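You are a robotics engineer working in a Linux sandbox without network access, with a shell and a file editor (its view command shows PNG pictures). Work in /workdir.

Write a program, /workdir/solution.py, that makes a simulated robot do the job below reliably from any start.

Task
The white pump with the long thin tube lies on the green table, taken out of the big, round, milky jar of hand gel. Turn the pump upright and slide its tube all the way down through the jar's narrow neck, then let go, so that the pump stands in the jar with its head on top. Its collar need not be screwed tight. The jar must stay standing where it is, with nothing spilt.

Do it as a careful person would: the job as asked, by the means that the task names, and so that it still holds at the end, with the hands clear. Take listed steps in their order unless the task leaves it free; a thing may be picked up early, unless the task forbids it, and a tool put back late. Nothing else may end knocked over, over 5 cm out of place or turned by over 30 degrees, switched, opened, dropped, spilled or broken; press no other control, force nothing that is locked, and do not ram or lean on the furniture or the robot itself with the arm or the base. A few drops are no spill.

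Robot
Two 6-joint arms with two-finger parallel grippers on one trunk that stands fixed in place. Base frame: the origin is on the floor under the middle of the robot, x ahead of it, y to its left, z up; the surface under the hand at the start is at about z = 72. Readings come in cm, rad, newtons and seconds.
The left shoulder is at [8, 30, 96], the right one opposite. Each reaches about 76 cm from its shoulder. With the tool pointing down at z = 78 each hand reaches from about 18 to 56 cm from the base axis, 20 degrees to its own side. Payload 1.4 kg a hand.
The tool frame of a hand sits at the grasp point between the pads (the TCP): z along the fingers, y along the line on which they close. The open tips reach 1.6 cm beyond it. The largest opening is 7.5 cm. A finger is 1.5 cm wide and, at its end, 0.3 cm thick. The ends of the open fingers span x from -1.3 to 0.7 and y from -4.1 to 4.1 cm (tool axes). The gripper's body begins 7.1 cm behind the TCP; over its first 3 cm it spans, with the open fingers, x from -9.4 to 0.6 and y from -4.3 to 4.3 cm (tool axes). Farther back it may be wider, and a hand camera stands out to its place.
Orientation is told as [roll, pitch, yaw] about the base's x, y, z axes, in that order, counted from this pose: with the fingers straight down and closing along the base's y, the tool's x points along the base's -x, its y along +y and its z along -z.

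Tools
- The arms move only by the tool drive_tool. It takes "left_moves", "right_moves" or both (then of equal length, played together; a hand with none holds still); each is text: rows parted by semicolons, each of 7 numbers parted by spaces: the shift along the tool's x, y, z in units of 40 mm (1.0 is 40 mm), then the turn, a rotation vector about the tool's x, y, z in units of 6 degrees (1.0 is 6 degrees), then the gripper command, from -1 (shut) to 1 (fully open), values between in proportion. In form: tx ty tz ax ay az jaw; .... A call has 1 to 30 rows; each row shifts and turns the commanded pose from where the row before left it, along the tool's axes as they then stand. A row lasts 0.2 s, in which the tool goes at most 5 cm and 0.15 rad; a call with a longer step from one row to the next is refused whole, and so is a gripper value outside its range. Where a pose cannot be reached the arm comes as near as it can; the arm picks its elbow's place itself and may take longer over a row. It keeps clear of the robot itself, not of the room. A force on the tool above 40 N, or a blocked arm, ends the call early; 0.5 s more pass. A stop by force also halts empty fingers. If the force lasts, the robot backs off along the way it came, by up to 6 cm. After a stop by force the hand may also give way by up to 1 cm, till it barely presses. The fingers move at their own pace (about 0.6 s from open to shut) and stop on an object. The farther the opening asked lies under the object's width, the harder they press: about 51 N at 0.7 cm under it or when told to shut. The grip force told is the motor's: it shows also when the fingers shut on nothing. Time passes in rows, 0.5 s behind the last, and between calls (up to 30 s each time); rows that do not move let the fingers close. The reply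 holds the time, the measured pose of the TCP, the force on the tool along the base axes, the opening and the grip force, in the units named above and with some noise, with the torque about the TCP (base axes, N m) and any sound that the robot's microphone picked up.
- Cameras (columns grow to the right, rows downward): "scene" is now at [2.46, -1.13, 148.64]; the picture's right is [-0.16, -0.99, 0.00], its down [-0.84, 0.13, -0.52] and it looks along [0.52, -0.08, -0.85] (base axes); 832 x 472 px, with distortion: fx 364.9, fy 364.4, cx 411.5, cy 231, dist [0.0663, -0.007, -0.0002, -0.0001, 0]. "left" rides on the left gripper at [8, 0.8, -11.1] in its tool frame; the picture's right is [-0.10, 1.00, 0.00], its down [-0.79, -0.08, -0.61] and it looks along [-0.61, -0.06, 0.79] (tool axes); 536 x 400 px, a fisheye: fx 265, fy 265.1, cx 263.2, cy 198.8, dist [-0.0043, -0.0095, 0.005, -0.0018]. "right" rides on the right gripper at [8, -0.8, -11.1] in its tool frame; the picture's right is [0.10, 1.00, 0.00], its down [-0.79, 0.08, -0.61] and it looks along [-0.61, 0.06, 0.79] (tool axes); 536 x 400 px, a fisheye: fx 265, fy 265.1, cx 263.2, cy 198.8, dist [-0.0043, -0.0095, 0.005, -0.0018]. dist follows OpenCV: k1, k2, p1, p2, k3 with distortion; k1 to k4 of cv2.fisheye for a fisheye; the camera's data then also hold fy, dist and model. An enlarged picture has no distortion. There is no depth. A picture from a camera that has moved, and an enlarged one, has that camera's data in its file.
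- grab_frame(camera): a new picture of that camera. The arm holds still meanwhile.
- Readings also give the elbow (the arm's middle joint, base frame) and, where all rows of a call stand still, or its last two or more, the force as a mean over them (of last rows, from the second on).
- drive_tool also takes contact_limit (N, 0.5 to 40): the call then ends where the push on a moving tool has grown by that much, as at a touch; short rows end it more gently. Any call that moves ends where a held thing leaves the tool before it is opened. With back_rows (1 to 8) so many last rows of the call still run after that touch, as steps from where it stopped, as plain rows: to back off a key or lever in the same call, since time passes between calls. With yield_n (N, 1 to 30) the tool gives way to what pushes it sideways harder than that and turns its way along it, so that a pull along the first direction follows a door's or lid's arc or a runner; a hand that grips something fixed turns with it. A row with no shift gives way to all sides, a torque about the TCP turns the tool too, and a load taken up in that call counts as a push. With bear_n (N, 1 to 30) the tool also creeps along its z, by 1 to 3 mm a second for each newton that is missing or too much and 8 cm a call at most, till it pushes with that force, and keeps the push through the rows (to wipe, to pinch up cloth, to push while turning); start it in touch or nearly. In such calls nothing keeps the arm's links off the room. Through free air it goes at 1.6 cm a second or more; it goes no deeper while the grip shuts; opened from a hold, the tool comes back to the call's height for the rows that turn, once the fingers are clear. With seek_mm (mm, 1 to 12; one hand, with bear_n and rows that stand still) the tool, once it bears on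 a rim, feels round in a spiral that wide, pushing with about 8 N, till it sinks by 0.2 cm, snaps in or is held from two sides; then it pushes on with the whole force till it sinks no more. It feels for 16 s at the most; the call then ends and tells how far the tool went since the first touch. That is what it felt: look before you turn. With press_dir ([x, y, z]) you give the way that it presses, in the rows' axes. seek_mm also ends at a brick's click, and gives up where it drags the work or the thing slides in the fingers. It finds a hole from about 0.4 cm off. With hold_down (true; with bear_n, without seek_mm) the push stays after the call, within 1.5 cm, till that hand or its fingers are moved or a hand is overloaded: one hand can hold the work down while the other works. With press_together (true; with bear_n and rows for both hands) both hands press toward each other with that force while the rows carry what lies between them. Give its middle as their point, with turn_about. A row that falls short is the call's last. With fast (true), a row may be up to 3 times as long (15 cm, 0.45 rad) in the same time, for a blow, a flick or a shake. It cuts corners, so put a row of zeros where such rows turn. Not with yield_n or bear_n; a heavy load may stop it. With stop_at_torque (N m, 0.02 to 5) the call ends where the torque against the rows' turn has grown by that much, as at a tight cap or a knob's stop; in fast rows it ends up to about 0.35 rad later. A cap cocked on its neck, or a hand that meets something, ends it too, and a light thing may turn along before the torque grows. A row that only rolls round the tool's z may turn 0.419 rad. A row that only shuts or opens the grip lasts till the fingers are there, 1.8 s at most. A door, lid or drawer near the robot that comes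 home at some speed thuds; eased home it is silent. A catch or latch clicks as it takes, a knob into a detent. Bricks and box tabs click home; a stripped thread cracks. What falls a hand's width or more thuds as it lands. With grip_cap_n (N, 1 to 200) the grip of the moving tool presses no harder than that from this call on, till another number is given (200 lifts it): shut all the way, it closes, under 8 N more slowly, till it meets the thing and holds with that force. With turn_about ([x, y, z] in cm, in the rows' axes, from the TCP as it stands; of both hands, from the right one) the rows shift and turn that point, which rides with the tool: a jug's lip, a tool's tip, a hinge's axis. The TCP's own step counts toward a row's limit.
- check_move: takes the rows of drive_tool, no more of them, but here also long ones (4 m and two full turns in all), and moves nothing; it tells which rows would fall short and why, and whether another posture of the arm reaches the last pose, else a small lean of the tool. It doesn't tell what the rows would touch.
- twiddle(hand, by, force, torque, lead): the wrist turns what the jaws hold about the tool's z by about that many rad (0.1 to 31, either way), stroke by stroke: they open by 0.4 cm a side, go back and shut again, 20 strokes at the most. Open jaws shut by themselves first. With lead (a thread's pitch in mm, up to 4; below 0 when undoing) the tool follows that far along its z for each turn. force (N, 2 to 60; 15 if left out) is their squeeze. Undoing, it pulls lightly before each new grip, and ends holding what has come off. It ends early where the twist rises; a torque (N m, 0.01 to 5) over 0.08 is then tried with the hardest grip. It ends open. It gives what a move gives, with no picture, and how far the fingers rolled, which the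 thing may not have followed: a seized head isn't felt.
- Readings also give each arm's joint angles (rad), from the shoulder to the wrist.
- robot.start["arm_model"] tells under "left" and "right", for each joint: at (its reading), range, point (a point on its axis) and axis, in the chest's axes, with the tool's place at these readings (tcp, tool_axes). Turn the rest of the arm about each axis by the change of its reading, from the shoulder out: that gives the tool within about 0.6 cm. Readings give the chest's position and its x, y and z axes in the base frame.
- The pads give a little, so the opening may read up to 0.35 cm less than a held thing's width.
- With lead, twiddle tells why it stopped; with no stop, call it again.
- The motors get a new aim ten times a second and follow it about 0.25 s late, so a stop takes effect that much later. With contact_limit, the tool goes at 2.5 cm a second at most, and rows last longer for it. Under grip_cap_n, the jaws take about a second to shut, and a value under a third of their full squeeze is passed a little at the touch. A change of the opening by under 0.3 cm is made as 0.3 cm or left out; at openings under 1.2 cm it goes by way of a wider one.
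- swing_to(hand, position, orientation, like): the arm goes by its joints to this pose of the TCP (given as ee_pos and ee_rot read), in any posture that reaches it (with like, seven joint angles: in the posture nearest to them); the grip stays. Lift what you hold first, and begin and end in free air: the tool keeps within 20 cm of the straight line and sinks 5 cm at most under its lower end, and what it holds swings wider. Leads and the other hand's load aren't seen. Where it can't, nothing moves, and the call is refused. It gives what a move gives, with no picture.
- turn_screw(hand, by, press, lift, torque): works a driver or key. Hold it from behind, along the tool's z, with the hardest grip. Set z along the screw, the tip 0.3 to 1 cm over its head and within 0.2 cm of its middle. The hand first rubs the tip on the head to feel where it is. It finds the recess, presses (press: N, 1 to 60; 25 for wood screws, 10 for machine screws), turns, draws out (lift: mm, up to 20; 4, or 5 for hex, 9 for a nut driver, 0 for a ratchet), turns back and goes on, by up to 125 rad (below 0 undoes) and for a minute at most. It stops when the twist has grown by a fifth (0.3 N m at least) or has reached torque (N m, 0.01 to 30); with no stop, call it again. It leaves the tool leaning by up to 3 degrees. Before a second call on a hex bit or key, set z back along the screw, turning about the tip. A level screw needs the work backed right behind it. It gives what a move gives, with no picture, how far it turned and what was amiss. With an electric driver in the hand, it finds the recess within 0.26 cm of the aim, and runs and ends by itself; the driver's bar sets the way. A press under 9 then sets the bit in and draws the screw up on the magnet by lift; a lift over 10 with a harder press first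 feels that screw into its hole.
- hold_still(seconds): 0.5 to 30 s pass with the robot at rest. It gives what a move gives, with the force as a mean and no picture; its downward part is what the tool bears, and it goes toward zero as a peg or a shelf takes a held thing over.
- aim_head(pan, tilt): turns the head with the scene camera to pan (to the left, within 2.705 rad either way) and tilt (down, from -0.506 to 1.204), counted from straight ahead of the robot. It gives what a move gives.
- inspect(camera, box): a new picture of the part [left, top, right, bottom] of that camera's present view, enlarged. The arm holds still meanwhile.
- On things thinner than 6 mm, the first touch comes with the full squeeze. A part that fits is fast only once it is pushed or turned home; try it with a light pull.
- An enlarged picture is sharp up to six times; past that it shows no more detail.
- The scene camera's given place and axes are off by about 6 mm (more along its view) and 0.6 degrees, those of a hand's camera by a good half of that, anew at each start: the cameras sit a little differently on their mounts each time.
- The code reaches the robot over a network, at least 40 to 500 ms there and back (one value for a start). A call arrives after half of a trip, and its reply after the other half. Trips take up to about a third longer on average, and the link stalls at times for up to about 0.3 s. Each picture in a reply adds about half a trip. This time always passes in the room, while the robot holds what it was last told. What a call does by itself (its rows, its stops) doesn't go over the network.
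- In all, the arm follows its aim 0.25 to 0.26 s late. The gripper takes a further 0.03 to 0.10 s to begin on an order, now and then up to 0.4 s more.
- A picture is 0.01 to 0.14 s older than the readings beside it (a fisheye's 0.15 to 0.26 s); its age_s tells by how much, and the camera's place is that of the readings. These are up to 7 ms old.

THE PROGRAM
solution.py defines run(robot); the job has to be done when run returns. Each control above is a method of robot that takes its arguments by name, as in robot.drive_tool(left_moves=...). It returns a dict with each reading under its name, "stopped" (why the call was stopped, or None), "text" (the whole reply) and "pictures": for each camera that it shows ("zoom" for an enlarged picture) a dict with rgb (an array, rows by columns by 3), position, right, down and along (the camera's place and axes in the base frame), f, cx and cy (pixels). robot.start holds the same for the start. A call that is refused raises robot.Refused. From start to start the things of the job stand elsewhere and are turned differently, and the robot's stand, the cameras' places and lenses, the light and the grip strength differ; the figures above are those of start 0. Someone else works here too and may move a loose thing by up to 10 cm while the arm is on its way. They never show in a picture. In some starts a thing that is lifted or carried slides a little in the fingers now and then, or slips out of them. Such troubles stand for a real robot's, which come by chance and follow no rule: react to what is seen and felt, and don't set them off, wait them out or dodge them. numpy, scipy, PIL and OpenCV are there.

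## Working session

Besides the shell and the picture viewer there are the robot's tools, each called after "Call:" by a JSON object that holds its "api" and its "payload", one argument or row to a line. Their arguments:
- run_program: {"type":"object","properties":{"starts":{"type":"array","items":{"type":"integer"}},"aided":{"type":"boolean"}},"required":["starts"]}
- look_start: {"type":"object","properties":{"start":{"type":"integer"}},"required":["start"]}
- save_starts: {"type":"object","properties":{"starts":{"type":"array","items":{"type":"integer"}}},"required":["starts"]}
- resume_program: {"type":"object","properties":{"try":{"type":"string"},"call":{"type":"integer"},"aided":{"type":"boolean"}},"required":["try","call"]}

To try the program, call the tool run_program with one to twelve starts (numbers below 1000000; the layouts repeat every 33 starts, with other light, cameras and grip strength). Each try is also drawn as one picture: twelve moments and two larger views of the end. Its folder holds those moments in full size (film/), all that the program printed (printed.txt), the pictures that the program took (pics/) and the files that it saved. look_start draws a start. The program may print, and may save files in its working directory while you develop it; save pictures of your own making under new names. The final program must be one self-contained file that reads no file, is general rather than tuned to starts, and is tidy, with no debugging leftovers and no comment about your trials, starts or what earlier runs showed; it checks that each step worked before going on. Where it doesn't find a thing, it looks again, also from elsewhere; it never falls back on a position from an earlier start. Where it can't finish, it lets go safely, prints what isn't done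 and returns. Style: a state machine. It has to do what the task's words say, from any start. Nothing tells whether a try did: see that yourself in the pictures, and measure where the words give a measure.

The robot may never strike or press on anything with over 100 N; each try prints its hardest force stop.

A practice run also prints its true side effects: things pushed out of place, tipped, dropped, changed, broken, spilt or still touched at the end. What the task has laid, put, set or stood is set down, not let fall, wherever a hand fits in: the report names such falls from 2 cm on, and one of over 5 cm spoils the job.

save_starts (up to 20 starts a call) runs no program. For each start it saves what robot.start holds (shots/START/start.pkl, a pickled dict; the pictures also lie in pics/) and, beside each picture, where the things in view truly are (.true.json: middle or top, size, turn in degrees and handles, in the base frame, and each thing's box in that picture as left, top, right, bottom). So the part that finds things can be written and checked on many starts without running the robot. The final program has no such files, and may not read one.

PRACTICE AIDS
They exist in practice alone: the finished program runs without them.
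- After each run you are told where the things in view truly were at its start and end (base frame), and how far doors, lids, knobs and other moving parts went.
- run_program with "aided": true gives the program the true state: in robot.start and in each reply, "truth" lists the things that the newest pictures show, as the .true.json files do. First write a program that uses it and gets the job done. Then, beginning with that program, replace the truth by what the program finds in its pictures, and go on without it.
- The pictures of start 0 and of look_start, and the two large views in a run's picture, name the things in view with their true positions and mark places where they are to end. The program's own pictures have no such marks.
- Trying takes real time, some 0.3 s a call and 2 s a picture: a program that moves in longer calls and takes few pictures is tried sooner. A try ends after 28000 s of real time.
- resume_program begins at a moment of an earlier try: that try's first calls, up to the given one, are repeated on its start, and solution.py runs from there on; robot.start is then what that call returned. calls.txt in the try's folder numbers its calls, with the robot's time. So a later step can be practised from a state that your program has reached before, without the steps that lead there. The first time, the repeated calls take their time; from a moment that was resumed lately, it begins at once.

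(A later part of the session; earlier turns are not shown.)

View /workdir/w/out.png

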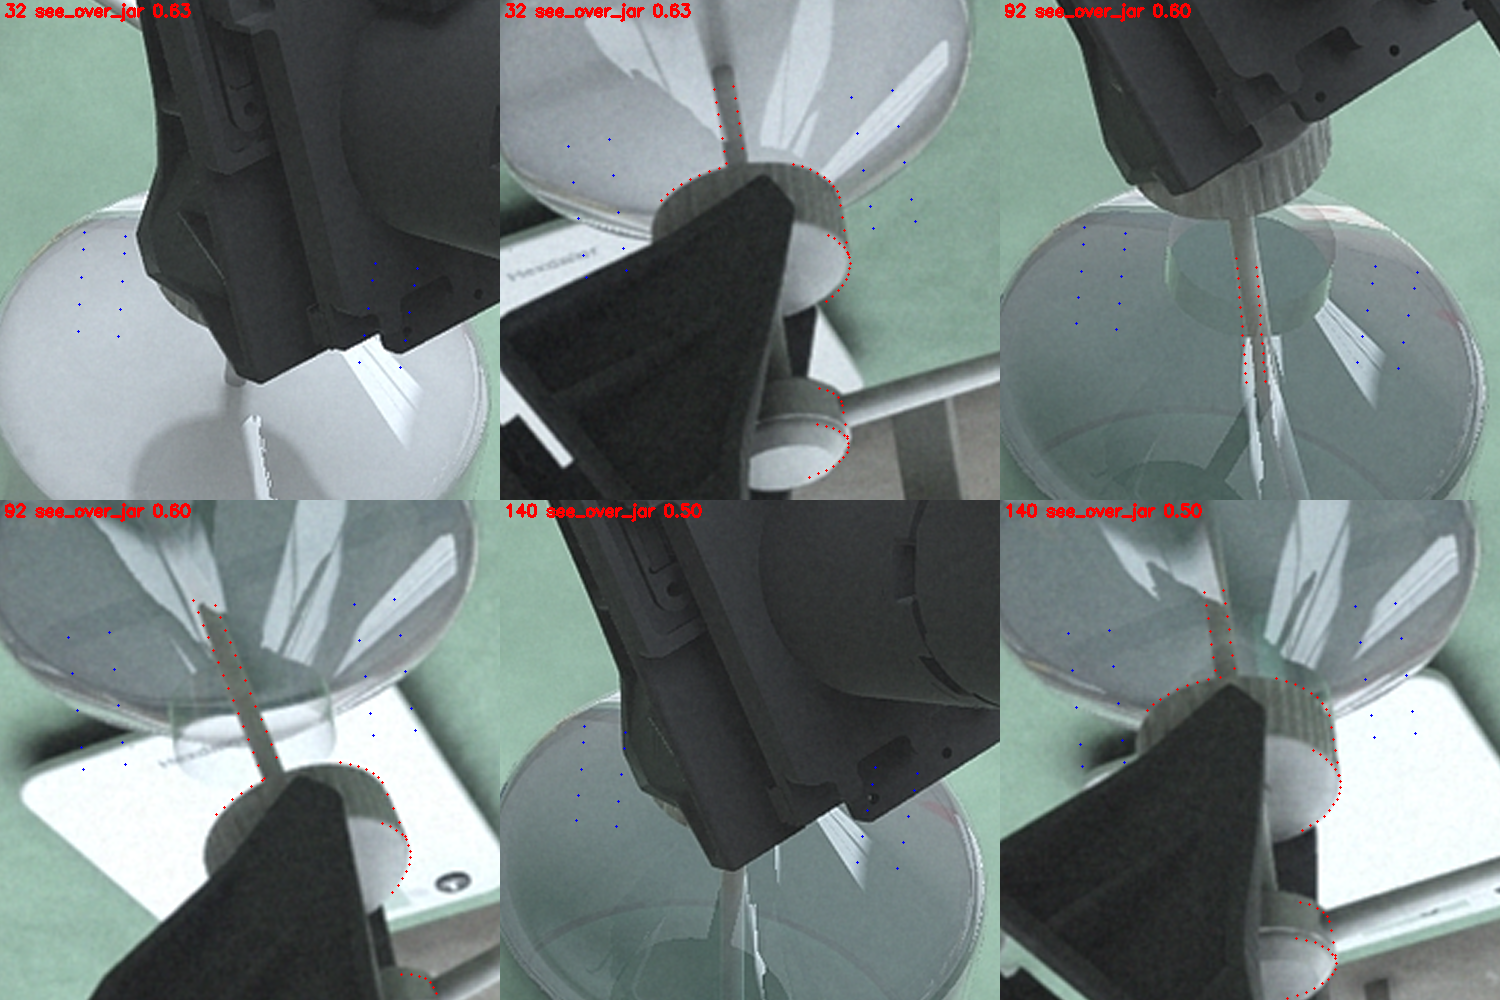

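```bash
cd /workdir && wc -l src/*.py && cat src/a_geom.py src/b_arm.py
```

```text
  100 src/a_geom.py
  131 src/b_arm.py
  239 src/c_view.py
  167 src/d_survey.py
  241 src/e_plan.py
  127 src/f_rig.py
  533 src/g_job.py
   63 src/z_debug.py
 1601 total
"""Puts the pump back into the jar of hand gel.

The left hand takes the lying pump by its tube and holds it up; the right hand takes it by the collar and
lowers it through the neck, watched by the head camera and the left hand's camera. The arms' readings are
only roughly true, so every approach goes by outlines fitted to pictures.
"""

import collections
import contextlib
import copy
import itertools

import cv2
import numpy as np
from scipy import ndimage
from scipy.spatial import ConvexHull
from scipy.spatial.transform import Rotation

# ---------------------------------------------------------------- geometry (cm, rad)

UP = np.array([0.0, 0.0, 1.0])
HOME = np.diag([-1.0, 1.0, -1.0])
TABLE_Z = 72.0
rad = np.radians
norm = np.linalg.norm
inv = np.linalg.inv


def unit(v):
    v = np.asarray(v, float)
    return v / np.maximum(norm(v, axis=-1, keepdims=True), 1e-9)


def turn(vector):
    return cv2.Rodrigues(np.asarray(vector, float))[0]


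def turn_vector(R):
    return Rotation.from_matrix(R).as_rotvec()


def turn_onto(a, b):
    """The least rotation that takes direction a to direction b."""
    c = np.cross(a, b)
    return turn(unit(c) * np.arctan2(norm(c), a @ b))


def pose(R, p):
    T = np.eye(4)
    T[:3, :3], T[:3, 3] = R, p
    return T


def shifted(T, d):
    return pose(T[:3, :3], T[:3, 3] + d)


def turned(T, R, pivot):
    return pose(R @ T[:3, :3], pivot + R @ (T[:3, 3] - pivot))


def backed(T, distance):
    return shifted(T, -distance * T[:3, 2])


def apply(T, points):
    return np.asarray(points, float) @ T[:3, :3].T + T[:3, 3]


def axis_pose(point, axis):
    """Pose of a round body: its z runs along the axis."""
    return pose(turn_onto(UP, unit(axis)), point)


def heading(angle):
    return np.array([np.cos(angle), np.sin(angle), 0.0])


def bearing(v):
    return np.arctan2(v[1], v[0])


def angle_between(a, b):
    return np.arccos(np.clip(unit(a) @ unit(b), -1, 1))


def wrap(angle):
    return (angle + np.pi) % (2 * np.pi) - np.pi


def facing(azimuth, dip):
    """Tool axes with the fingers toward azimuth, dip below level, and the camera underneath."""
    return turn(UP * azimuth) @ turn([0, dip - np.pi / 2, 0]) @ HOME


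def straight(A, B, step=2.0, swing=0.1):
    w, d = turn_vector(A[:3, :3].T @ B[:3, :3]), B[:3, 3] - A[:3, 3]
    n = int(max(1, np.ceil(norm(d) / step), np.ceil(norm(w) / swing)))
    return [pose(A[:3, :3] @ turn(w * k / n), A[:3, 3] + d * k / n) for k in range(1, n + 1)]


# ---------------------------------------------------------------- shapes of the things and of the arms

# Cylinders (radius, from, to) along the pump's axis, counted from the collar's top toward the head.
TUBE_TIP, COLLAR_RIM = -19.0, -1.6
PUMP = [(0.23, TUBE_TIP, -0.3), (2.34, COLLAR_RIM, 0.0), (0.49, 0.0, 3.6), (1.62, 3.6, 4.55)]
PUMP_BALLS = np.array([[0, 0, -0.8, 2.6], [0, 0, 4, 2.0]] + [[0, 0, z, 0.8] for z in np.linspace(TUBE_TIP, -4, 7)])
COLLAR_GRIP = -0.6

# The gel in the jar, counted from the jar's foot; the clear shoulder and neck above it hardly show.
GEL = [(6.22, 0.3, 15.1)]
JAR_RADIUS, NECK_TOP, SEATED = 6.4, 20.0, 20.6

UPPER_ARM, FOREARM, ELBOW_OFFSET = 26.4, np.hypot(24.5, 6.0), np.arctan2(6.0, 24.5)
WRIST_LINK, WRIST_TO_TOOL = 7.4, np.array([4.4, 0.0, 16.63])
JOINT_LOW = np.array([-2.5, -1.535, ELBOW_OFFSET, -1.535, -1.535, -2.059])
JOINT_HIGH = np.array([2.5, 2.059, 3.054, 1.535, 1.535, 2.059])
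OPEN_GAP = 7.5


def arm_base(side):
    return np.array([6.0, 30.0 * side, 96.0])


def joints_for(side, T):
    """Base yaw, shoulder, elbow, wrist pitch, wrist yaw and roll for a tool pose; None out of reach."""
    x, z = T[:3, 0], T[:3, 2]
    wrist = apply(T, -WRIST_TO_TOOL) - arm_base(side)
    yaw = bearing(wrist)
    out, left = heading(yaw), heading(yaw + np.pi / 2)
    pitch = np.arctan2(-z[2], z @ out)
    r, h = wrist @ out - 2 - WRIST_LINK * np.cos(pitch), wrist[2] + WRIST_LINK * np.sin(pitch)
    d = np.hypot(r, h)
    if not 5 < d < UPPER_ARM + FOREARM:
        return None
    shoulder = np.arctan2(r, h) - np.arccos((UPPER_ARM ** 2 + d * d - FOREARM ** 2) / (2 * UPPER_ARM * d))
    elbow = np.arccos((d * d - UPPER_ARM ** 2 - FOREARM ** 2) / (2 * UPPER_ARM * FOREARM)) + ELBOW_OFFSET
    under = -np.sin(pitch) * out - np.cos(pitch) * UP
    return np.array([yaw, shoulder, elbow, pitch - shoulder - elbow + np.pi / 2,
                     np.arcsin(np.clip(z @ left, -1, 1)), np.arctan2(-under @ T[:3, 1], under @ x)])


def skeleton(side, q):
    """The tool pose and the places of shoulder, elbow, wrist pitch joint and wrist."""
    out = heading(q[0])

    def dipped(angle):
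        return np.cos(angle) * out - np.sin(angle) * UP

    pitch = q[1] + q[2] + q[3] - np.pi / 2
    chain = np.cumsum([arm_base(side) + 2 * out, UPPER_ARM * dipped(q[1] - np.pi / 2),
                       FOREARM * dipped(q[1] + q[2] - np.pi / 2 - ELBOW_OFFSET), WRIST_LINK * dipped(pitch)], 0)
    R = facing(q[0], pitch) @ turn([-q[4], 0, 0]) @ turn([0, 0, q[5]])
    return pose(R, chain[3] + R @ WRIST_TO_TOOL), chain


def slack(side, *poses):
    """How far the joints stay from their ends at all these poses; 15 cm of spare reach count as one rad."""
    least = np.inf
    for T in poses:
        q = joints_for(side, T)
        if q is None:
            return -1.0
        spare = (UPPER_ARM + FOREARM) * (1 - np.cos((q[2] - ELBOW_OFFSET) / 2))
        least = min(least, (q - JOINT_LOW).min(), (JOINT_HIGH - q).min(), spare / 15)
    return least


def joint_path(side, A, B, step=3.0, swing=0.12):
    """Tool poses on the way from A to B when all joints turn evenly."""
    qa, qb = joints_for(side, A), joints_for(side, B)
    if qa is None or qb is None:
        return straight(A, B, step, swing)
    poses = [skeleton(side, qa + (qb - qa) * k)[0] for k in np.linspace(0, 1, 9)]
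    need = max(max(norm(a[:3, 3] - b[:3, 3]) / step, norm(turn_vector(a[:3, :3].T @ b[:3, :3])) / swing)
               for a, b in zip(poses, poses[1:]))
    return [skeleton(side, qa + (qb - qa) * k)[0] for k in np.linspace(0, 1, int(8 * need) + 2)[1:]]


def placed(T, balls):
    return np.c_[apply(T, balls[:, :3]), balls[:, 3]]


def finger_balls(gap):
    return np.array([[x, s * (gap / 2 + y), z, r] for s in (-1, 1) for x, y, z, r in
                     ((-0.3, 0.2, 0.7, 1.0), (-0.9, 0.5, -2.2, 1.8), (-1.5, 0.6, -5.8, 2.3), (-5.5, 0.6, -6.2, 2.3))])


def arm_balls(side, T, gap=OPEN_GAP):
    """Balls (x, y, z, radius) that cover fingers, hand, camera, wrist and forearm, in that order."""
    hand = np.array([[-1.8, 2.4, -9, 2.7], [-1.8, -2.4, -9, 2.7], [-7, 2.4, -9, 2.9], [-7, -2.4, -9, 2.9],
                     [-4.4, 0, -13, 3.6], [-4.4, 0, -17, 4.0], [8.4, 0.8 * side, -11.8, 2.1], [3.5, 0, -12.5, 1.6]])
    balls = placed(T, np.vstack([finger_balls(gap), hand]))
    q = joints_for(side, T)
    if q is None:
        return balls
    _, elbow, pitch_joint, wrist = skeleton(side, q)[1]
    links = [(wrist + pitch_joint) / 2] + [pitch_joint + k * (elbow - pitch_joint) for k in np.linspace(0, 1, 6)]
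    return np.vstack([balls, np.c_[links, np.full(len(links), 4.5)]])


def hand_hulls(T, gap):
    """Plane equations of the convex parts of a hand, to tell what they hide."""
    parts = [[(x, y, z) for x in (-9.4, 1.0) for y in (-5.0, 5.0) for z in (-7.1, -10.5)],
             [(x, y, z) for x in (-7.8, -1.0) for y in (-3.4, 3.4) for z in (-10.5, -22.0)]]
    for s in (-1, 1):
        inner = s * (gap / 2 + 0.03)
        parts.append([(x, inner + s * y, 1.9) for x in (-1.3, 0.7) for y in (0, 0.4)]
                     + [(x, inner + s * y, z) for x in (-9.4, 0.8) for y in (0, 3.0) for z in (-5.5, -7.1)])
    return [ConvexHull(apply(T, part)).equations for part in parts]


def forearm_hulls(side, T):
    """The same for wrist and forearm."""
    q = joints_for(side, T)
    if q is None:
        return []
    _, elbow, pitch_joint, wrist = skeleton(side, q)[1]
    corners = 4.5 * unit(list(itertools.product((-1, 1), repeat=3)) + list(np.eye(3)) + list(-np.eye(3)))
    return [ConvexHull(np.vstack([pitch_joint + corners, end + corners])).equations for end in (elbow, wrist)]


def gel_hull(jar):
    radius, low, high = GEL[0]
    ring = [radius * heading(a) + h * UP for a in np.arange(12) * np.pi / 6 for h in (low, high)]
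    return ConvexHull(apply(jar, ring)).equations


def ball_distance(a, b):
    return (norm(a[:, None, :3] - b[None, :, :3], axis=2) - a[:, None, 3] - b[None, :, 3]).min()
```

```bash
cd /workdir && cat src/c_view.py
```

```text
# ---------------------------------------------------------------- pictures and outline fitting

class Camera:
    """A camera's pose and lens."""

    def __init__(self, picture):
        self.height, self.width = picture["rgb"].shape[:2]
        axes = np.array([picture[k] for k in ("right", "down", "along")], float).T
        self.T = pose(Rotation.from_matrix(axes).as_matrix(), picture["position"])
        self.f = np.array([picture["f"], picture.get("fy", picture["f"])], float)
        self.centre = np.array([picture["cx"], picture["cy"]], float)
        self.model, self.dist = picture.get("model"), picture.get("dist")

    @property
    def eye(self):
        return self.T[:3, 3]

    def moved(self, motion):
        other = copy.copy(self)
        other.T = motion @ self.T
        return other

    def project(self, points):
        c = (np.asarray(points, float) - self.eye) @ self.T[:3, :3]
        if self.model == "fisheye":
            r = np.maximum(norm(c[..., :2], axis=-1, keepdims=True), 1e-9)
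            t = np.arctan2(r, c[..., 2:])
            xy = c[..., :2] / r * t * (1 + sum(k * np.minimum(t, 1.3) ** (2 * i + 2) for i, k in enumerate(self.dist)))
        else:
            xy = c[..., :2] / np.maximum(c[..., 2:], 1e-3)
            if self.dist is not None:
                r2 = np.minimum((xy ** 2).sum(-1, keepdims=True), 3.0)
                xy = xy * (1 + self.dist[0] * r2 + self.dist[1] * r2 ** 2)
        return xy * self.f + self.centre

    def inside(self, uv, border=2):
        return ((uv >= border) & (uv < np.array([self.width, self.height]) - 1 - border)).all(-1)

    def pixels_per_cm(self, point):
        d = np.asarray(point) - self.eye
        return self.f[0] / (norm(d) if self.model == "fisheye" else max(d @ self.T[:3, 2], 1.0))


class View(Camera):
    """One picture with its colour edges; hulls are the convex bodies that may hide what is sought."""

    def __init__(self, picture, hulls=()):
        super().__init__(picture)
        self.rgb = np.asarray(picture["rgb"], np.float32)
        self.hulls = list(hulls)
        r, g, b = cv2.split(cv2.GaussianBlur(self.rgb, (0, 0), 0.9))
        self.green = (g - (r + b) / 2) / (r + g + b + 15)
        self.light = (r + g + b) / 3
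        channels = np.dstack([self.light, 1.5 * (g - (r + b) / 2), 0.5 * (r - b)])
        gx = cv2.Scharr(channels, -1, 1, 0, scale=1 / 32)
        gy = cv2.Scharr(channels, -1, 0, 1, scale=1 / 32)
        self.tensor = np.dstack([(gx * gx).sum(2), (gx * gy).sum(2), (gy * gy).sum(2)])
        self.grain = max(0.5, float(np.sqrt(np.percentile(self.tensor[..., 0] + self.tensor[..., 2], 35))))
        self.maps = {}

    def sample(self, image, uv):
        flat = np.clip(uv, -9, 9999).astype(np.float32).reshape(-1, uv.shape[-2], 2)
        out = cv2.remap(image, flat, None, cv2.INTER_LINEAR, borderValue=0)
        return out.reshape(uv.shape[:-1] + image.shape[2:])

    def edge_strength(self, tensor, nx, ny):
        """Colour gradient across a line with normal (nx, ny), less the gradient along it."""
        xx, xy, yy = tensor[..., 0], tensor[..., 1], tensor[..., 2]
        across = np.maximum(xx * nx * nx + 2 * xy * nx * ny + yy * ny * ny, 0)
        return np.maximum(np.sqrt(across) - 1.5 * np.sqrt(np.maximum(xx + yy - across, 0)), 0)

    def belief(self, strength):
        return strength ** 2 / (strength ** 2 + (2.0 * self.grain) ** 2)

    def edge_map(self, direction, width):
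        """Belief in an edge of one of 16 directions, spread over width pixels."""
        if (direction, width) not in self.maps:
            a = direction * np.pi / 16
            belief = self.belief(self.edge_strength(self.tensor, np.cos(a), np.sin(a))).astype(np.float32)
            self.maps[direction, width] = cv2.GaussianBlur(cv2.dilate(belief, np.ones((width, width))), (0, 0), width / 3)
        return self.maps[direction, width]


def behind_hull(points, eye, planes):
    """Which points a convex body hides from the eye."""
    height = points @ planes[:, :3].T + planes[:, 3]
    rate = (eye - points) @ planes[:, :3].T
    cross = -height / np.where(np.abs(rate) < 1e-9, 1e-9, rate)
    enter = np.maximum(np.where(rate < 0, cross, -np.inf).max(1), 0)
    return enter < np.minimum(np.where(rate >= 0, cross, np.inf).min(1), 1)


def behind_drum(points, eye, radius, low, high):
    """Which points an upright cylinder about the origin hides from the eye."""
    d = eye - points
    a, b = (d[:, :2] ** 2).sum(1) + 1e-9, (points[:, :2] * d[:, :2]).sum(1)
    square = b * b - a * ((points[:, :2] ** 2).sum(1) - radius ** 2)
    root = np.sqrt(np.maximum(square, 0))
    ends = (np.array([[low], [high]]) - points[:, 2]) / np.where(np.abs(d[:, 2]) < 1e-9, 1e-9, d[:, 2])
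    enter = np.maximum(np.maximum((-b - root) / a, ends.min(0)), 0)
    return (square > 0) & (enter < np.minimum(np.minimum((-b + root) / a, ends.max(0)), 1))


def outline(view, drums, T, spacing=4.0):
    """Visible outline of a stack of cylinders: points, pixels, pixel normals and the cylinder of each."""
    eye = apply(inv(T), view.eye)
    points, tangents, parts = [], [], []
    for part, (radius, low, high) in enumerate(drums):
        step = max(spacing / view.pixels_per_cm(apply(T, [0, 0, (low + high) / 2])), 0.12)
        grazing = np.arccos(min(radius / norm(eye[:2]), 1.0))
        run = (high - low) * max(np.sin(angle_between(eye - UP * (low + high) / 2, UP)), 0.3)
        n = max(int(run / step), 1)
        for side in (-grazing, grazing):
            points.append(radius * heading(bearing(eye) + side) + np.outer(low + (np.arange(n) + 0.5) / n * (high - low), UP))
            tangents.append(np.tile(UP, (n, 1)))
        n = max(int(2 * np.pi * radius / step), 8)
        around = (np.arange(n) + 0.5) / n * 2 * np.pi - np.pi
        for level, face_shows in ((low, eye[2] < low), (high, eye[2] > high)):
            a = bearing(eye) + around[face_shows | (np.abs(around) < grazing)]
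            points.append(np.c_[radius * np.cos(a), radius * np.sin(a), level + 0 * a])
            tangents.append(np.c_[-np.sin(a), np.cos(a), 0 * a])
        parts += [part] * (sum(map(len, points)) - len(parts))
    points, tangents, parts = np.vstack(points), np.vstack(tangents), np.array(parts)
    seen = np.ones(len(points), bool)
    for part, drum in enumerate(drums):
        seen &= (parts == part) | ~behind_drum(points, eye, *drum)
    points, tangents = apply(T, points), tangents @ T[:3, :3].T
    for planes in view.hulls:
        seen &= ~behind_hull(points, view.eye, planes)
    uv = view.project(points)
    along = unit(view.project(points + 0.01 * tangents) - uv)
    seen &= view.inside(uv)
    return points[seen], uv[seen], along[seen, ::-1] * [1, -1], parts[seen]


def nearest_edges(view, uv, normals, reach):
    """For each outline point the offset to the likeliest edge along its normal, and the belief in it."""
    steps = np.arange(-np.ceil(2.5 * reach + 1), np.ceil(2.5 * reach + 1) + 0.1, 0.5)
    tensor = view.sample(view.tensor, uv[:, None] + steps[:, None] * normals[:, None])
    s = view.edge_strength(tensor, normals[:, :1], normals[:, 1:])
    before, here, after = s[:, :-2], s[:, 1:-1], s[:, 2:]
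    place = steps[1:-1] + 0.25 * np.clip((before - after) / np.minimum(before - 2 * here + after, -1e-6), -1, 1)
    belief = view.belief(here) * (here / (here.max(1, keepdims=True) + 1e-6)) ** 0.25
    belief *= ((here >= before) & (here > after)) * np.exp(-0.5 * (place / reach) ** 2)
    rows, best = np.arange(len(uv)), belief.argmax(1)
    return place[rows, best], belief[rows, best]


def agreement(views, drums, T):
    """The mean belief in edges on the visible outline, from 0 to 1."""
    beliefs = [np.zeros(10)]
    for view in views:
        _, uv, normals, _ = outline(view, drums, T)
        if len(uv):
            beliefs.append(nearest_edges(view, uv, normals, 1.3)[1])
    return float(np.concatenate(beliefs).mean())


def refine(views, drums, start, expected, pivot, spread, reaches=(3, 3, 2, 2, 1.5, 1.5, 1.2, 1.2)):
    """Pulls the outline onto the edges of all views.

    spread holds the standard deviations of the shift and of the turn about pivot from the expected pose.
    """
    T, stiffness = start, np.diag(1 / np.asarray(spread, float) ** 2)
    anchor = apply(inv(expected), pivot)
    for reach in reaches:
        centre = apply(T, anchor)
        H = stiffness.copy()
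        g = -stiffness @ np.r_[centre - pivot, turn_vector(T[:3, :3] @ expected[:3, :3].T)]
        for view in views:
            points, uv, normals, parts = outline(view, drums, T)
            if len(points) < 10:
                continue
            offset, belief = nearest_edges(view, uv, normals, reach)
            pull = np.stack([((view.project(points + 0.01 * e) - uv) * normals).sum(1) / 0.01 for e in np.eye(3)], 1)
            J = np.c_[pull, np.cross(points - centre, pull), offset]
            weight = belief / (1.5 * reach) ** 2
            # Shading changes how wide the thin tube looks, so its width is left free.
            outward = unit(apply(inv(T), points) * [1, 1, 0]) @ T[:3, :3].T
            swell = (pull * outward).sum(1) * (np.array(drums)[parts, 0] < 0.3)
            coupling = J.T @ (swell * weight)
            normal = J.T @ (J * weight[:, None]) - np.outer(coupling, coupling) / (swell ** 2 @ weight + 0.08 ** -2)
            H += normal[:6, :6]
            g += normal[:6, 6]
        step = np.linalg.solve(H, g)
        T = shifted(turned(T, turn(step[3:]), centre), step[:3])
    return T


def match_map(view, drums, T, distance):
    """How well the outline matches when slid over the picture, with the pixel shift per cm of travel."""
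    points, uv, normals, _ = outline(view, drums, T, spacing=7.0)
    middle = points.mean(0) if len(points) else T[:3, 3]
    scale = view.pixels_per_cm(middle)
    span, loose = int(min(distance * scale, 150)) + 1, int(np.clip(0.12 * scale, 1, 3)) * 2 + 1
    total = np.zeros((2 * span + 1, 2 * span + 1), np.float32)
    directions = np.round(np.arctan2(normals[:, 1], normals[:, 0]) * 16 / np.pi).astype(int) % 16
    for (u, v), direction in zip(np.round(uv).astype(int), directions):
        u0, v0 = max(u - span, 0), max(v - span, 0)
        patch = view.edge_map(direction, loose)[v0:v + span + 1, u0:u + span + 1]
        total[v0 - v + span:v0 - v + span + patch.shape[0], u0 - u + span:u0 - u + span + patch.shape[1]] += patch
    rates = (view.project(middle + 0.1 * np.eye(3)) - view.project(middle)).T / 0.1
    return total, len(points), rates


def best_shift(views, drums, T, distance):
    """The shift of the body, up to about distance, that matches all views best: (match, pose)."""
    maps = [match_map(view, drums, T, distance) for view in views]
    total, _, rates = max(maps, key=lambda m: m[1])
    span = len(total) // 2
    peaks = np.flatnonzero(total == cv2.dilate(total, np.ones((5, 5))))
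    rows, columns = np.unravel_index(peaks[np.argsort(-total.ravel()[peaks])[:12]], total.shape)
    shifts = np.c_[columns - span, rows - span] @ np.linalg.pinv(rates).T
    if len(views) > 1:
        ray = unit(np.cross(rates[0], rates[1]))
        shifts = (shifts[:, None] + np.arange(-distance, distance, 0.07)[:, None] * ray).reshape(-1, 3)
    score = sum(ndimage.map_coordinates(m, (shifts @ r.T + len(m) // 2).T[::-1], order=1) for m, _, r in maps)
    score = score / (sum(m[1] for m in maps) + 10) - 0.03 * (norm(shifts, axis=1) / distance) ** 2
    return float(score.max()), shifted(T, shifts[score.argmax()])


def locate(views, drums, expected, pivot, spread, distance, lean, lean_step=3.0):
    """Searches within distance cm and lean degrees of the expected pose; gives the pose and its agreement."""
    steps = np.arange(-int(lean / lean_step), int(lean / lean_step) + 1) * lean_step
    middle = apply(expected, [0, 0, (drums[0][1] + drums[-1][2]) / 2])
    ray = unit(middle - views[0].eye)
    near = len(views) == 1 and norm(middle - views[0].eye) < 20 * distance
    trials = []
    for a, b in ((a, b) for a in steps for b in steps if np.hypot(a, b) <= lean + 0.5):
        T = turned(expected, turn(expected[:3, :2] @ rad([a, b])), middle)
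        for depth in (-0.5, 0, 0.5) if near else (0,):
            score, found = best_shift(views, drums, shifted(T, depth * distance * ray), distance)
            trials.append((score - 0.02 * (a * a + b * b) / (lean * lean + 1), found))
    trials.sort(key=lambda trial: -trial[0])
    fits = [refine(views, drums, T, expected, pivot, spread) for T in [T for _, T in trials[:5]] + [expected]]
    scores = [agreement(views, drums, T) for T in fits]
    return fits[int(np.argmax(scores))], max(scores)
```

```bash
cd /workdir && cat src/d_survey.py
```

```text
# ---------------------------------------------------------------- finding things on the table

AREA_LOW, AREA_HIGH = np.array([20.0, -60.0]), np.array([104.0, 56.0])
TALLEST, CLEAR_TALLEST = 28, 16


def plane_grid(cell, z):
    x, y = (np.arange(low, high, cell) for low, high in zip(AREA_LOW, AREA_HIGH))
    return np.stack(np.broadcast_arrays(x[:, None], y[None], z), -1)


def table_colour(view):
    """How much each pixel has the green of the table top, from 0 to 1."""
    uv = view.project(plane_grid(2.0, TABLE_Z))
    green, light = (view.sample(image, uv)[view.inside(uv)] for image in (view.green, view.light))
    if len(green) < 50:
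        return np.zeros_like(view.green)
    top = green > 0.7 * np.percentile(green, 85)
    level = max(np.median(green[top]), 0.02)
    lit = view.light > 0.45 * np.median(light[top])
    return (np.clip((view.green / level - 0.35) / 0.4, 0, 1) * lit).astype(np.float32)


def table_top(view, colour):
    """Which cells of the 1 cm grid lie on the table."""
    green = view.sample(colour, view.project(plane_grid(1.0, TABLE_Z))) > 0.5
    labels, count = ndimage.label(ndimage.binary_opening(green, iterations=2))
    top = np.zeros(green.shape, np.uint8)
    if count:
        sizes = np.bincount(labels.ravel())[1:]
        cells = np.argwhere(np.isin(labels, 1 + np.flatnonzero(sizes > 0.15 * sizes.max())))
        cv2.fillConvexPoly(top, cv2.convexHull(cells[:, ::-1].astype(np.int32)), 1)
    return top > 0


def peaks_of(score, width, count):
    cells = np.argwhere((score == ndimage.maximum_filter(score, width)) & (score > 0))
    return cells[np.argsort(-score[tuple(cells.T)])[:count]]


def find_jar(view):
    """The pose of the round column on the table that looks most like the jar, and its agreement."""
    colour = table_colour(view)
    feet = plane_grid(1.0, TABLE_Z)
    ahead = unit((feet - view.eye) * [1, 1, 0])
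    beside = np.cross(UP, ahead)
    radius, low, high = GEL[0]
    maps = np.array([view.edge_map(direction, 3) for direction in range(16)])
    marks = [(side * beside, h, UP) for side in (-1, 1) for h in np.linspace(low + 1, high - 1, 7)]
    for a in np.arange(24) * np.pi / 12:
        outward, along = np.cos(a) * ahead + np.sin(a) * beside, np.cos(a) * beside - np.sin(a) * ahead
        marks += [(outward, h, along) for h in ((low, high) if np.cos(a) < -0.1 else (high,))]
    score = np.zeros(feet.shape[:2])
    for outward, h, along in marks:
        point = feet + radius * outward + h * UP
        uv = view.project(point)
        run = view.project(point + 0.1 * along) - uv
        direction = np.round(np.arctan2(-run[..., 0], run[..., 1]) * 16 / np.pi).astype(int) % 16
        u, v = np.clip(np.round(uv), 0, [view.width - 1, view.height - 1]).astype(int).transpose(2, 0, 1)
        score += maps[direction, v, u] * view.inside(uv)
    pale = 1 - view.sample(cv2.blur(colour, (15, 15)), view.project(feet + high * UP))
    score *= pale * table_top(view, colour)
    found = [locate([view], GEL, pose(np.eye(3), foot), foot, (3, 3, 0.5, 0.008, 0.008, 0.001), 2.0, 0)
             for foot in feet[tuple(peaks_of(score, 5, 8).T)]]
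    return max(found, key=lambda f: f[1], default=(None, 0.0))


def lying_pose(collar, azimuth, head_down):
    """The pump on the table: on its collar, and on its head or else on the tip of its tube."""
    rise = rad(-10.0 if head_down else 6.5)
    return axis_pose([collar[0], collar[1], TABLE_Z + 2.35], np.cos(rise) * heading(azimuth) + np.sin(rise) * UP)


def pump_candidates(view):
    """Likely places of the lying pump, best first, as (collar, azimuth): pale thin lines that end in a blob."""
    cell, level = 0.25, TABLE_Z + 2.6
    colour = table_colour(view)
    grid = plane_grid(cell, level)
    uv = view.project(grid)
    near = cv2.resize(ndimage.binary_dilation(table_top(view, colour), iterations=4).astype(np.uint8), grid.shape[1::-1])
    pale = view.sample(np.log(view.rgb[..., 0] + view.rgb[..., 2] + 20), uv)
    blob = cv2.blur(view.sample(1 - colour, uv) * np.clip(1 + 2 * (pale - np.median(pale[near > 0])), 0, 1), (13, 13)) * near
    size = int(np.hypot(*pale.shape))
    found = []
    for degrees in np.arange(0, 180, 1.5):
        M = cv2.getRotationMatrix2D((pale.shape[1] / 2, pale.shape[0] / 2), degrees, 1)
        M[:, 2] += (size - np.array(pale.shape[::-1])) / 2
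        lines = cv2.blur(cv2.warpAffine(pale, M, (size, size)), (7, 1))
        ridge = lines - np.maximum(np.roll(lines, 3, 0), np.roll(lines, -3, 0))
        ridge = cv2.blur(np.clip(ridge, -0.03, 0.15), (62, 1))
        blobs = cv2.warpAffine(blob, M, (size, size))
        back = cv2.invertAffineTransform(M)
        for sign in (-1, 1):
            score = np.roll(ridge, sign * 40, 1) * blobs
            for _ in range(3):
                _, best, _, (u, v) = cv2.minMaxLoc(score)
                score[max(v - 16, 0):v + 16, max(u - 24, 0):u + 24] = 0
                found.append((best, AREA_LOW + cell * (back @ [u - 10 * sign, v, 1])[::-1], bearing(sign * back[::-1, 0])))
    kept = []
    for score, collar, azimuth in sorted(found, key=lambda f: -f[0]):
        if score > 0.015 and all(norm(collar - c) > 5 or abs(wrap(azimuth - a)) > 0.5 for c, a in kept):
            kept.append((collar, azimuth))
    return kept[:6]


def covered(view, balls):
    mask = np.zeros((view.height, view.width), np.uint8)
    for ball in balls:
        if (ball[:3] - view.eye) @ view.T[:3, 2] > 5:
            cv2.circle(mask, view.project(ball[:3]).astype(int).tolist(), int(ball[3] * view.pixels_per_cm(ball[:3])), 1, -1)
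    return mask


def around(cells, distance):
    """The columns of the grid within distance of these cells."""
    return (cells.any() & (ndimage.distance_transform_edt(~cells) <= distance))[..., None]


class Room:
    """What the arms have to keep clear of: the table, the jar and the clutter.

    Clutter may stand on each 1 cm cell as high as the table is hidden above it. Tall things may overhang,
    and clear ones show only in part.
    """

    def __init__(self, view, known_balls):
        colour = table_colour(view)
        top = table_top(view, colour)
        free = cv2.erode(np.maximum(colour, covered(view, known_balls)), np.ones((3, 3)))
        levels = np.arange(60)
        hidden = np.zeros(top.shape + levels.shape, bool)
        for h in range(TALLEST):
            uv = view.project(plane_grid(1.0, TABLE_Z + h + 1))
            hidden[..., h] = (view.sample(free, uv) < 0.5) & view.inside(uv)
        heights = np.logical_and.accumulate(hidden, 2).sum(2) * ndimage.binary_erosion(top, border_value=1)
        heights = ndimage.grey_opening(heights, size=(2, 2))
        solid = (levels < heights[..., None]) | (hidden & around(heights > 20, 5.5) & (levels > 18))
        glass = around(heights > 3, 3.0) & (levels < CLEAR_TALLEST)
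        self.fields = [ndimage.distance_transform_edt(~cells) if cells.any() else np.full(cells.shape, 50.0)
                       for cells in (solid, solid | glass)]
        self.edge_distance = ndimage.distance_transform_edt(np.pad(top, 1))[1:-1, 1:-1]

    def from_clutter(self, balls, with_glass=False):
        field = self.fields[with_glass]
        cells = balls[:, :3] - np.r_[AREA_LOW, TABLE_Z]
        beyond = norm(cells - np.clip(cells, 0, np.array(field.shape) - 1), axis=1)
        return (np.hypot(ndimage.map_coordinates(field, cells.T, order=1, mode="nearest"), beyond) - balls[:, 3]).min()

    def from_edge(self, points):
        """How far in from the table's edge these points lie."""
        return ndimage.map_coordinates(self.edge_distance, (points[:, :2] - AREA_LOW).T, order=1).min()

    @staticmethod
    def from_table(balls):
        return (balls[:, 2] - TABLE_Z - balls[:, 3]).min()

    @staticmethod
    def from_jar(balls, jar):
        r, h = norm(balls[:, :2] - jar[:2, 3], axis=1), balls[:, 2] - TABLE_Z
        body = np.hypot(np.maximum(r - JAR_RADIUS, 0), np.maximum(h - 16.5, 0))
        neck = np.hypot(np.maximum(r - 3.0, 0), np.maximum(h - NECK_TOP, 0))
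        return (np.minimum(body, neck) - balls[:, 3]).min()

    def clearance(self, balls, jar):
        return min(self.from_clutter(balls), self.from_table(balls), self.from_jar(balls, jar))
```

```bash
cd /workdir && cat src/e_plan.py
```

```text
# ---------------------------------------------------------------- choosing poses

LEFT, RIGHT = 1, -1
PICK_GAP, COLLAR_GAP = 4.5, 4.7
LOOK_FROM, BACK_OFF = 10.0, 7.0
HOVER = NECK_TOP - TUBE_TIP + 3.0
HOOK_TILT = rad(13)
TUBE_PLACES = (-5.5, -8.5, -11.0, -13.5, -16.5)


def best_of(scored):
    """The option with the highest score among (score, option) pairs; None if there is none."""
    return max(scored, key=lambda pair: pair[0], default=(0, None))[1]


def ease(joint_slack, clearance):
    """Scores a pose by its room at the joints and around the arm."""
    return min(joint_slack, 0.35) / 0.35 + 2 * min(clearance, 6.0) / 6.0 + min(clearance - 2.5, 0)


def parked(side):
    return pose(facing(0, rad(35)), [40, 40 * side, 119])


def lookout(side):
    """From where the hand's camera looks down over the table."""
    return pose(facing(-side * rad(35), rad(65)), [46, 30 * side, 104])


def untried(T, tried):
    return all(norm(T[:3, 3] - other[:3, 3]) > 7 for other in tried[-3:])


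def raised(side, T, height):
    """A pose at that height above T, tipped up and drawn back no more than the arm needs."""
    out = unit((T[:3, 3] - arm_base(side)) * [1, 1, 0])
    for back, tip in sorted(itertools.product(range(0, 25, 4), range(0, 61, 10)), key=lambda o: 4 * o[0] + o[1]):
        above = pose(turn(np.cross(out, UP) * rad(tip)) @ T[:3, :3], [*(T[:2, 3] - back * out[:2]), max(height, T[2, 3])])
        if slack(side, above) > 0.12:
            return above
    return T


def tube_grasp(pump, place, lean, spin, depth, flipped):
    """The tool pose on the lying pump's tube; the hand's camera is on the tip's side unless flipped."""
    axis = pump[:3, 2]
    x = axis if flipped else -axis
    y = unit(np.cross(x, UP))
    R = turn(-x * spin) @ np.array([x, y, np.cross(x, y)]).T @ turn([0, -lean, 0])
    return backed(pose(R, apply(pump, [0, 0, place])), -depth)


def look_pose(grasp, flipped):
    """From where the hand's camera has the whole pump in sight."""
    return shifted(backed(grasp, LOOK_FROM), 7.0 * flipped * grasp[:3, 0])


def plan_pick(side, pump, room, jar, flipped):
    """The best (place, lean, spin, depth, flipped) for taking the lying pump by its tube."""
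    corners = [(x, y * (PICK_GAP / 2 + 0.35), 1.6) for x in (-1.3, 0.7) for y in (-1, 1)]
    scored = []
    for place, lean, spin in itertools.product(TUBE_PLACES, rad(range(-10, 46, 5)), rad(range(-45, 46, 5))):
        grasp = tube_grasp(pump, place, lean, spin, 0, flipped)
        depth = min(0.4, (apply(grasp, corners)[:, 2].min() - TABLE_Z - 0.4) / -grasp[2, 2])
        if depth < -0.8 or slack(side, grasp) < 0.03:
            continue
        grasp = backed(grasp, -depth)
        poses = grasp, look_pose(grasp, flipped), shifted(grasp, 4 * UP)
        joint_slack = slack(side, *poses)
        if joint_slack < 0.03 or ball_distance(placed(grasp, finger_balls(0.5)), placed(pump, PUMP_BALLS[:2])) < 0:
            continue
        low, high = arm_balls(side, grasp, PICK_GAP), arm_balls(side, poses[1])
        clearance = min(room.from_jar(np.vstack([low, high]), jar), room.from_clutter(low) + 2.5,
                        room.from_clutter(high) + 1, room.from_table(low[8:]) + 1.5)
        cost = 0.7 * abs(lean) + 0.7 * abs(spin) + 0.04 * abs(place + 10) + 0.8 * (0.4 - depth)
        cost += 0.4 * max(abs(place + 11) - 2.5, 0) + 15 * max(0.1 - joint_slack, 0)
        if clearance > 1:
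            scored.append((ease(joint_slack, clearance) - cost, (place, lean, spin, depth, flipped)))
    return best_of(scored)


def plan_lay(side, held, room, jar):
    """Tool poses over and at a free spot to lay the held pump on, if possible handy for the left hand.

    A pump that has swung far between the pads is swung back by the table as it comes down.
    """
    swing = np.arctan2(held[2, 2], abs(held[0, 2]))
    excess = swing - np.clip(swing, rad(-25), rad(35))
    held = pose(turn([0, np.sign(held[0, 2]) * excess, 0]), 0) @ held
    scored = []
    for collar, azimuth in itertools.product(plane_grid(6.0, TABLE_Z).reshape(-1, 3), rad(range(0, 360, 20))):
        pump = lying_pose(collar, azimuth, True)
        balls = placed(pump, PUMP_BALLS)
        free = min(room.from_edge(balls) - 6, room.from_clutter(balls, True), room.from_jar(balls, jar) - 3)
        if free < 1:
            continue
        rolls = [pump @ pose(turn(UP * roll), 0) @ inv(held) for roll in rad(range(0, 360, 15))]
        for T in (T for T in rolls if T[2, 2] < -0.4 and abs(T[2, 1]) < 0.4):
            over = shifted(T, (6 + 15 * np.sin(abs(excess))) * UP)
            joint_slack = slack(side, T, over)
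            if joint_slack > 0.1:
                balls = arm_balls(side, T)
                clearance = min(free, room.from_clutter(balls, True), room.from_jar(balls, jar),
                                room.from_table(balls[8:]) + 2)
                handy = np.clip(slack(LEFT, tube_grasp(pump, -11, rad(10), 0, 0, False)), 0, 0.35)
                scored.append((ease(joint_slack, clearance) + 3 * handy - abs(T[2, 1]), (over, T)))
    return best_of(scored)


def collar_hold(dip):
    """The pump's pose in a hand that holds its collar with the fingers dip below level."""
    return inv(backed(pose(facing(0, dip), COLLAR_GRIP * UP), 0.3))


def collar_grasp(take, hold, pump, most_turn):
    """The tool pose on the pump's collar, turned from take toward the pump's axis by most_turn at the most."""
    w = turn_vector(turn_onto(take[:3, :3] @ hold[:3, 2], pump[:3, 2]))
    R = turn(unit(w) * min(norm(w), most_turn)) @ take[:3, :3]
    return pose(R, pump[:3, 3] - R @ hold[:3, 3])


def holding(held, top, axis, azimuth):
    """The tool pose that puts the held pump's collar at top and its axis along axis, the fingers toward azimuth."""
    R = turn_onto(held[:3, 2], UP)
    R = turn_onto(UP, axis) @ turn(UP * (azimuth + np.pi / 2 - bearing(R[:, 1]))) @ R
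    return pose(R, top - R @ held[:3, 3])


def leaning(tilt, way):
    return np.cos(tilt) * UP + np.sin(tilt) * heading(way)


def over_jar(held, jar, azimuth, height):
    return holding(held, jar[:3, 3] + height * UP, UP, azimuth)


def at_neck(held, jar, azimuth, way, offset, height, tilt):
    """The tool pose with the collar's rim that high over the neck, shifted and tilted toward way."""
    rim = jar[:3, 3] + offset * heading(way) + (NECK_TOP + height) * UP
    return holding(held, rim - COLLAR_RIM * leaning(tilt, way), leaning(tilt, way), azimuth)


def room_at_jar(poses, room, jar):
    """How much room the right arm has at these poses, with its fingers over the jar."""
    arms = [arm_balls(RIGHT, T) for T in poses]
    return min(room.from_clutter(np.vstack(arms), True) + 1, room.from_jar(arms[0][8:16], jar) + 3)


def plan_insertion(holds, room, jar, eye):
    """The best (hold, azimuth) for the right hand to lower the pump with, coming from aside of the eye."""
    scored = []
    for held, aside in itertools.product(holds, rad(range(30, 126, 5))):
        azimuth = bearing(jar[:3, 3] - eye) + aside
        poses = [over_jar(held, jar, azimuth, h) for h in (SEATED - 0.5, SEATED + 9, HOVER)]
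        poses.append(backed(poses[0], BACK_OFF - 2))
        joint_slack = slack(RIGHT, *poses)
        if joint_slack < 0.01:
            continue
        dip = -np.arcsin(poses[0][2, 2])
        cost = 0.8 * abs(dip - rad(18)) - 0.9 * min(aside, 1.1) - 6 * min(joint_slack, 0.2)
        scored.append((ease(joint_slack, room_at_jar(poses[::3], room, jar)) - cost, (held, azimuth)))
    return best_of(scored)


def plan_hook(held, room, jar, azimuth, drift):
    """Toward where the collar is best tilted to hook it over the neck; that draws the jar a little the other way."""
    scored = []
    for aside in rad(range(-135, 181, 45)):
        poses = [at_neck(held, jar, azimuth, azimuth + aside, 0.6, height, HOOK_TILT) for height in (2, -0.5)]
        clearance = room.from_clutter(arm_balls(RIGHT, poses[1]), True) + 1
        score = ease(2 * slack(RIGHT, *poses), clearance) - 0.2 * abs(aside) + 0.35 * heading(azimuth + aside) @ drift
        scored.append((score, azimuth + aside))
    return best_of(scored)


def plan_regrip(pump, hold, room, jar, azimuth):
    """The tool pose on the collar of a pump that sits askew on the neck, with room for righting it."""
    scored = []
    for most_turn in rad((0, 8, 16, 24)):
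        take = collar_grasp(over_jar(hold, jar, azimuth, SEATED), hold, pump, most_turn)
        poses = take, backed(take, BACK_OFF), over_jar(inv(take) @ pump, jar, azimuth, SEATED)
        scored.append((ease(2 * slack(RIGHT, *poses), room_at_jar(poses, room, jar)) + most_turn, take))
    return best_of(scored)


def plan_handover(held, hold, room, jar, tried):
    """Poses of the left hand, which has the pump as held, and of the right hand, which is to take it as hold."""
    offers = []
    for top in itertools.product((46, 51, 56), (-6, 0, 6, 12), (106, 111, 116)):
        inland = min(room.from_edge(np.array([top])), 15) / 15
        for azimuth, tilt in itertools.product(rad(range(-85, -10, 15)), rad((-12, 0, 12, 24, 40, 56))):
            give = holding(held, np.array(top, float), leaning(tilt, azimuth), azimuth)
            joint_slack = slack(LEFT, give, backed(give, BACK_OFF))
            if joint_slack > 0.12:
                balls = np.vstack([arm_balls(LEFT, give, 0.5), placed(give @ held, PUMP_BALLS)])
                score = ease(joint_slack, room.clearance(balls, jar) - 4) + inland - 0.8 * abs(tilt) - 0.02 * top[2]
                offers.append((score + 0.5 * untried(give, tried), give, azimuth))
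    scored = []
    for score, give, toward in sorted(offers, key=lambda offer: -offer[0])[:160]:
        pump, giver = give @ held, arm_balls(LEFT, give)
        for azimuth in rad(range(20, 101, 10)):
            take = holding(hold, pump[:3, 3], pump[:3, 2], azimuth)
            joint_slack = slack(RIGHT, take, backed(take, LOOK_FROM)) - 0.15
            if joint_slack > 0.05:
                balls = arm_balls(RIGHT, take)
                clearance = min(room.clearance(np.vstack([balls, arm_balls(RIGHT, backed(take, LOOK_FROM))]), jar) - 3,
                                ball_distance(balls, giver) + 2)
                scored.append((score + ease(joint_slack, clearance) - 0.4 * abs(azimuth - toward - rad(120)), (give, take)))
    return best_of(scored)


def jar_marks(jar, height=NECK_TOP):
    """Points that frame the jar and what stands over it up to that height."""
    ring = [JAR_RADIUS * heading(a) + h * UP for a in np.arange(8) * np.pi / 4 for h in (0, 15)]
    return apply(jar, ring + [height * UP])


def plan_watch(mount, room, jar, eye, others, tried):
    """The left hand's pose for watching the neck from the side; mount is its camera in the tool's frame."""
    neck, marks = jar[:3, 3] + NECK_TOP * UP, jar_marks(jar, SEATED + 6)
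    own_hand = hand_hulls(np.eye(4), OPEN_GAP)
    sight = np.c_[np.linspace(eye, neck, 25), np.full(25, 8.0)]
    scored = []
    for azimuth, distance, height, below in itertools.product(rad(range(-110, -29, 10)), range(26, 60, 6),
                                                              range(104, 129, 6), rad((14, 20, 26))):
        spot = np.r_[(neck - distance * heading(azimuth))[:2], height]
        slope = np.arctan2(height - neck[2], distance)
        R = facing(azimuth, slope + below)
        T = pose(R, spot - R @ mount.eye)
        joint_slack = slack(LEFT, T)
        if joint_slack < 0.1:
            continue
        local, balls = apply(inv(T), marks), arm_balls(LEFT, T)
        shown = mount.inside(mount.project(local), 15) & ~np.any([behind_hull(local, mount.eye, h) for h in own_hand], 0)
        clearance = min(room.clearance(balls, jar), ball_distance(balls, others) - 6, ball_distance(balls, sight) + 3)
        across = abs(np.sin(azimuth - bearing(neck - eye)))
        scored.append((ease(joint_slack + 0.15, clearance) + 4 * shown.mean() + 3 * across
                       + 2.5 * min(slope, 0.65) - 0.025 * distance + untried(T, tried), T))
    return best_of(scored)
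```

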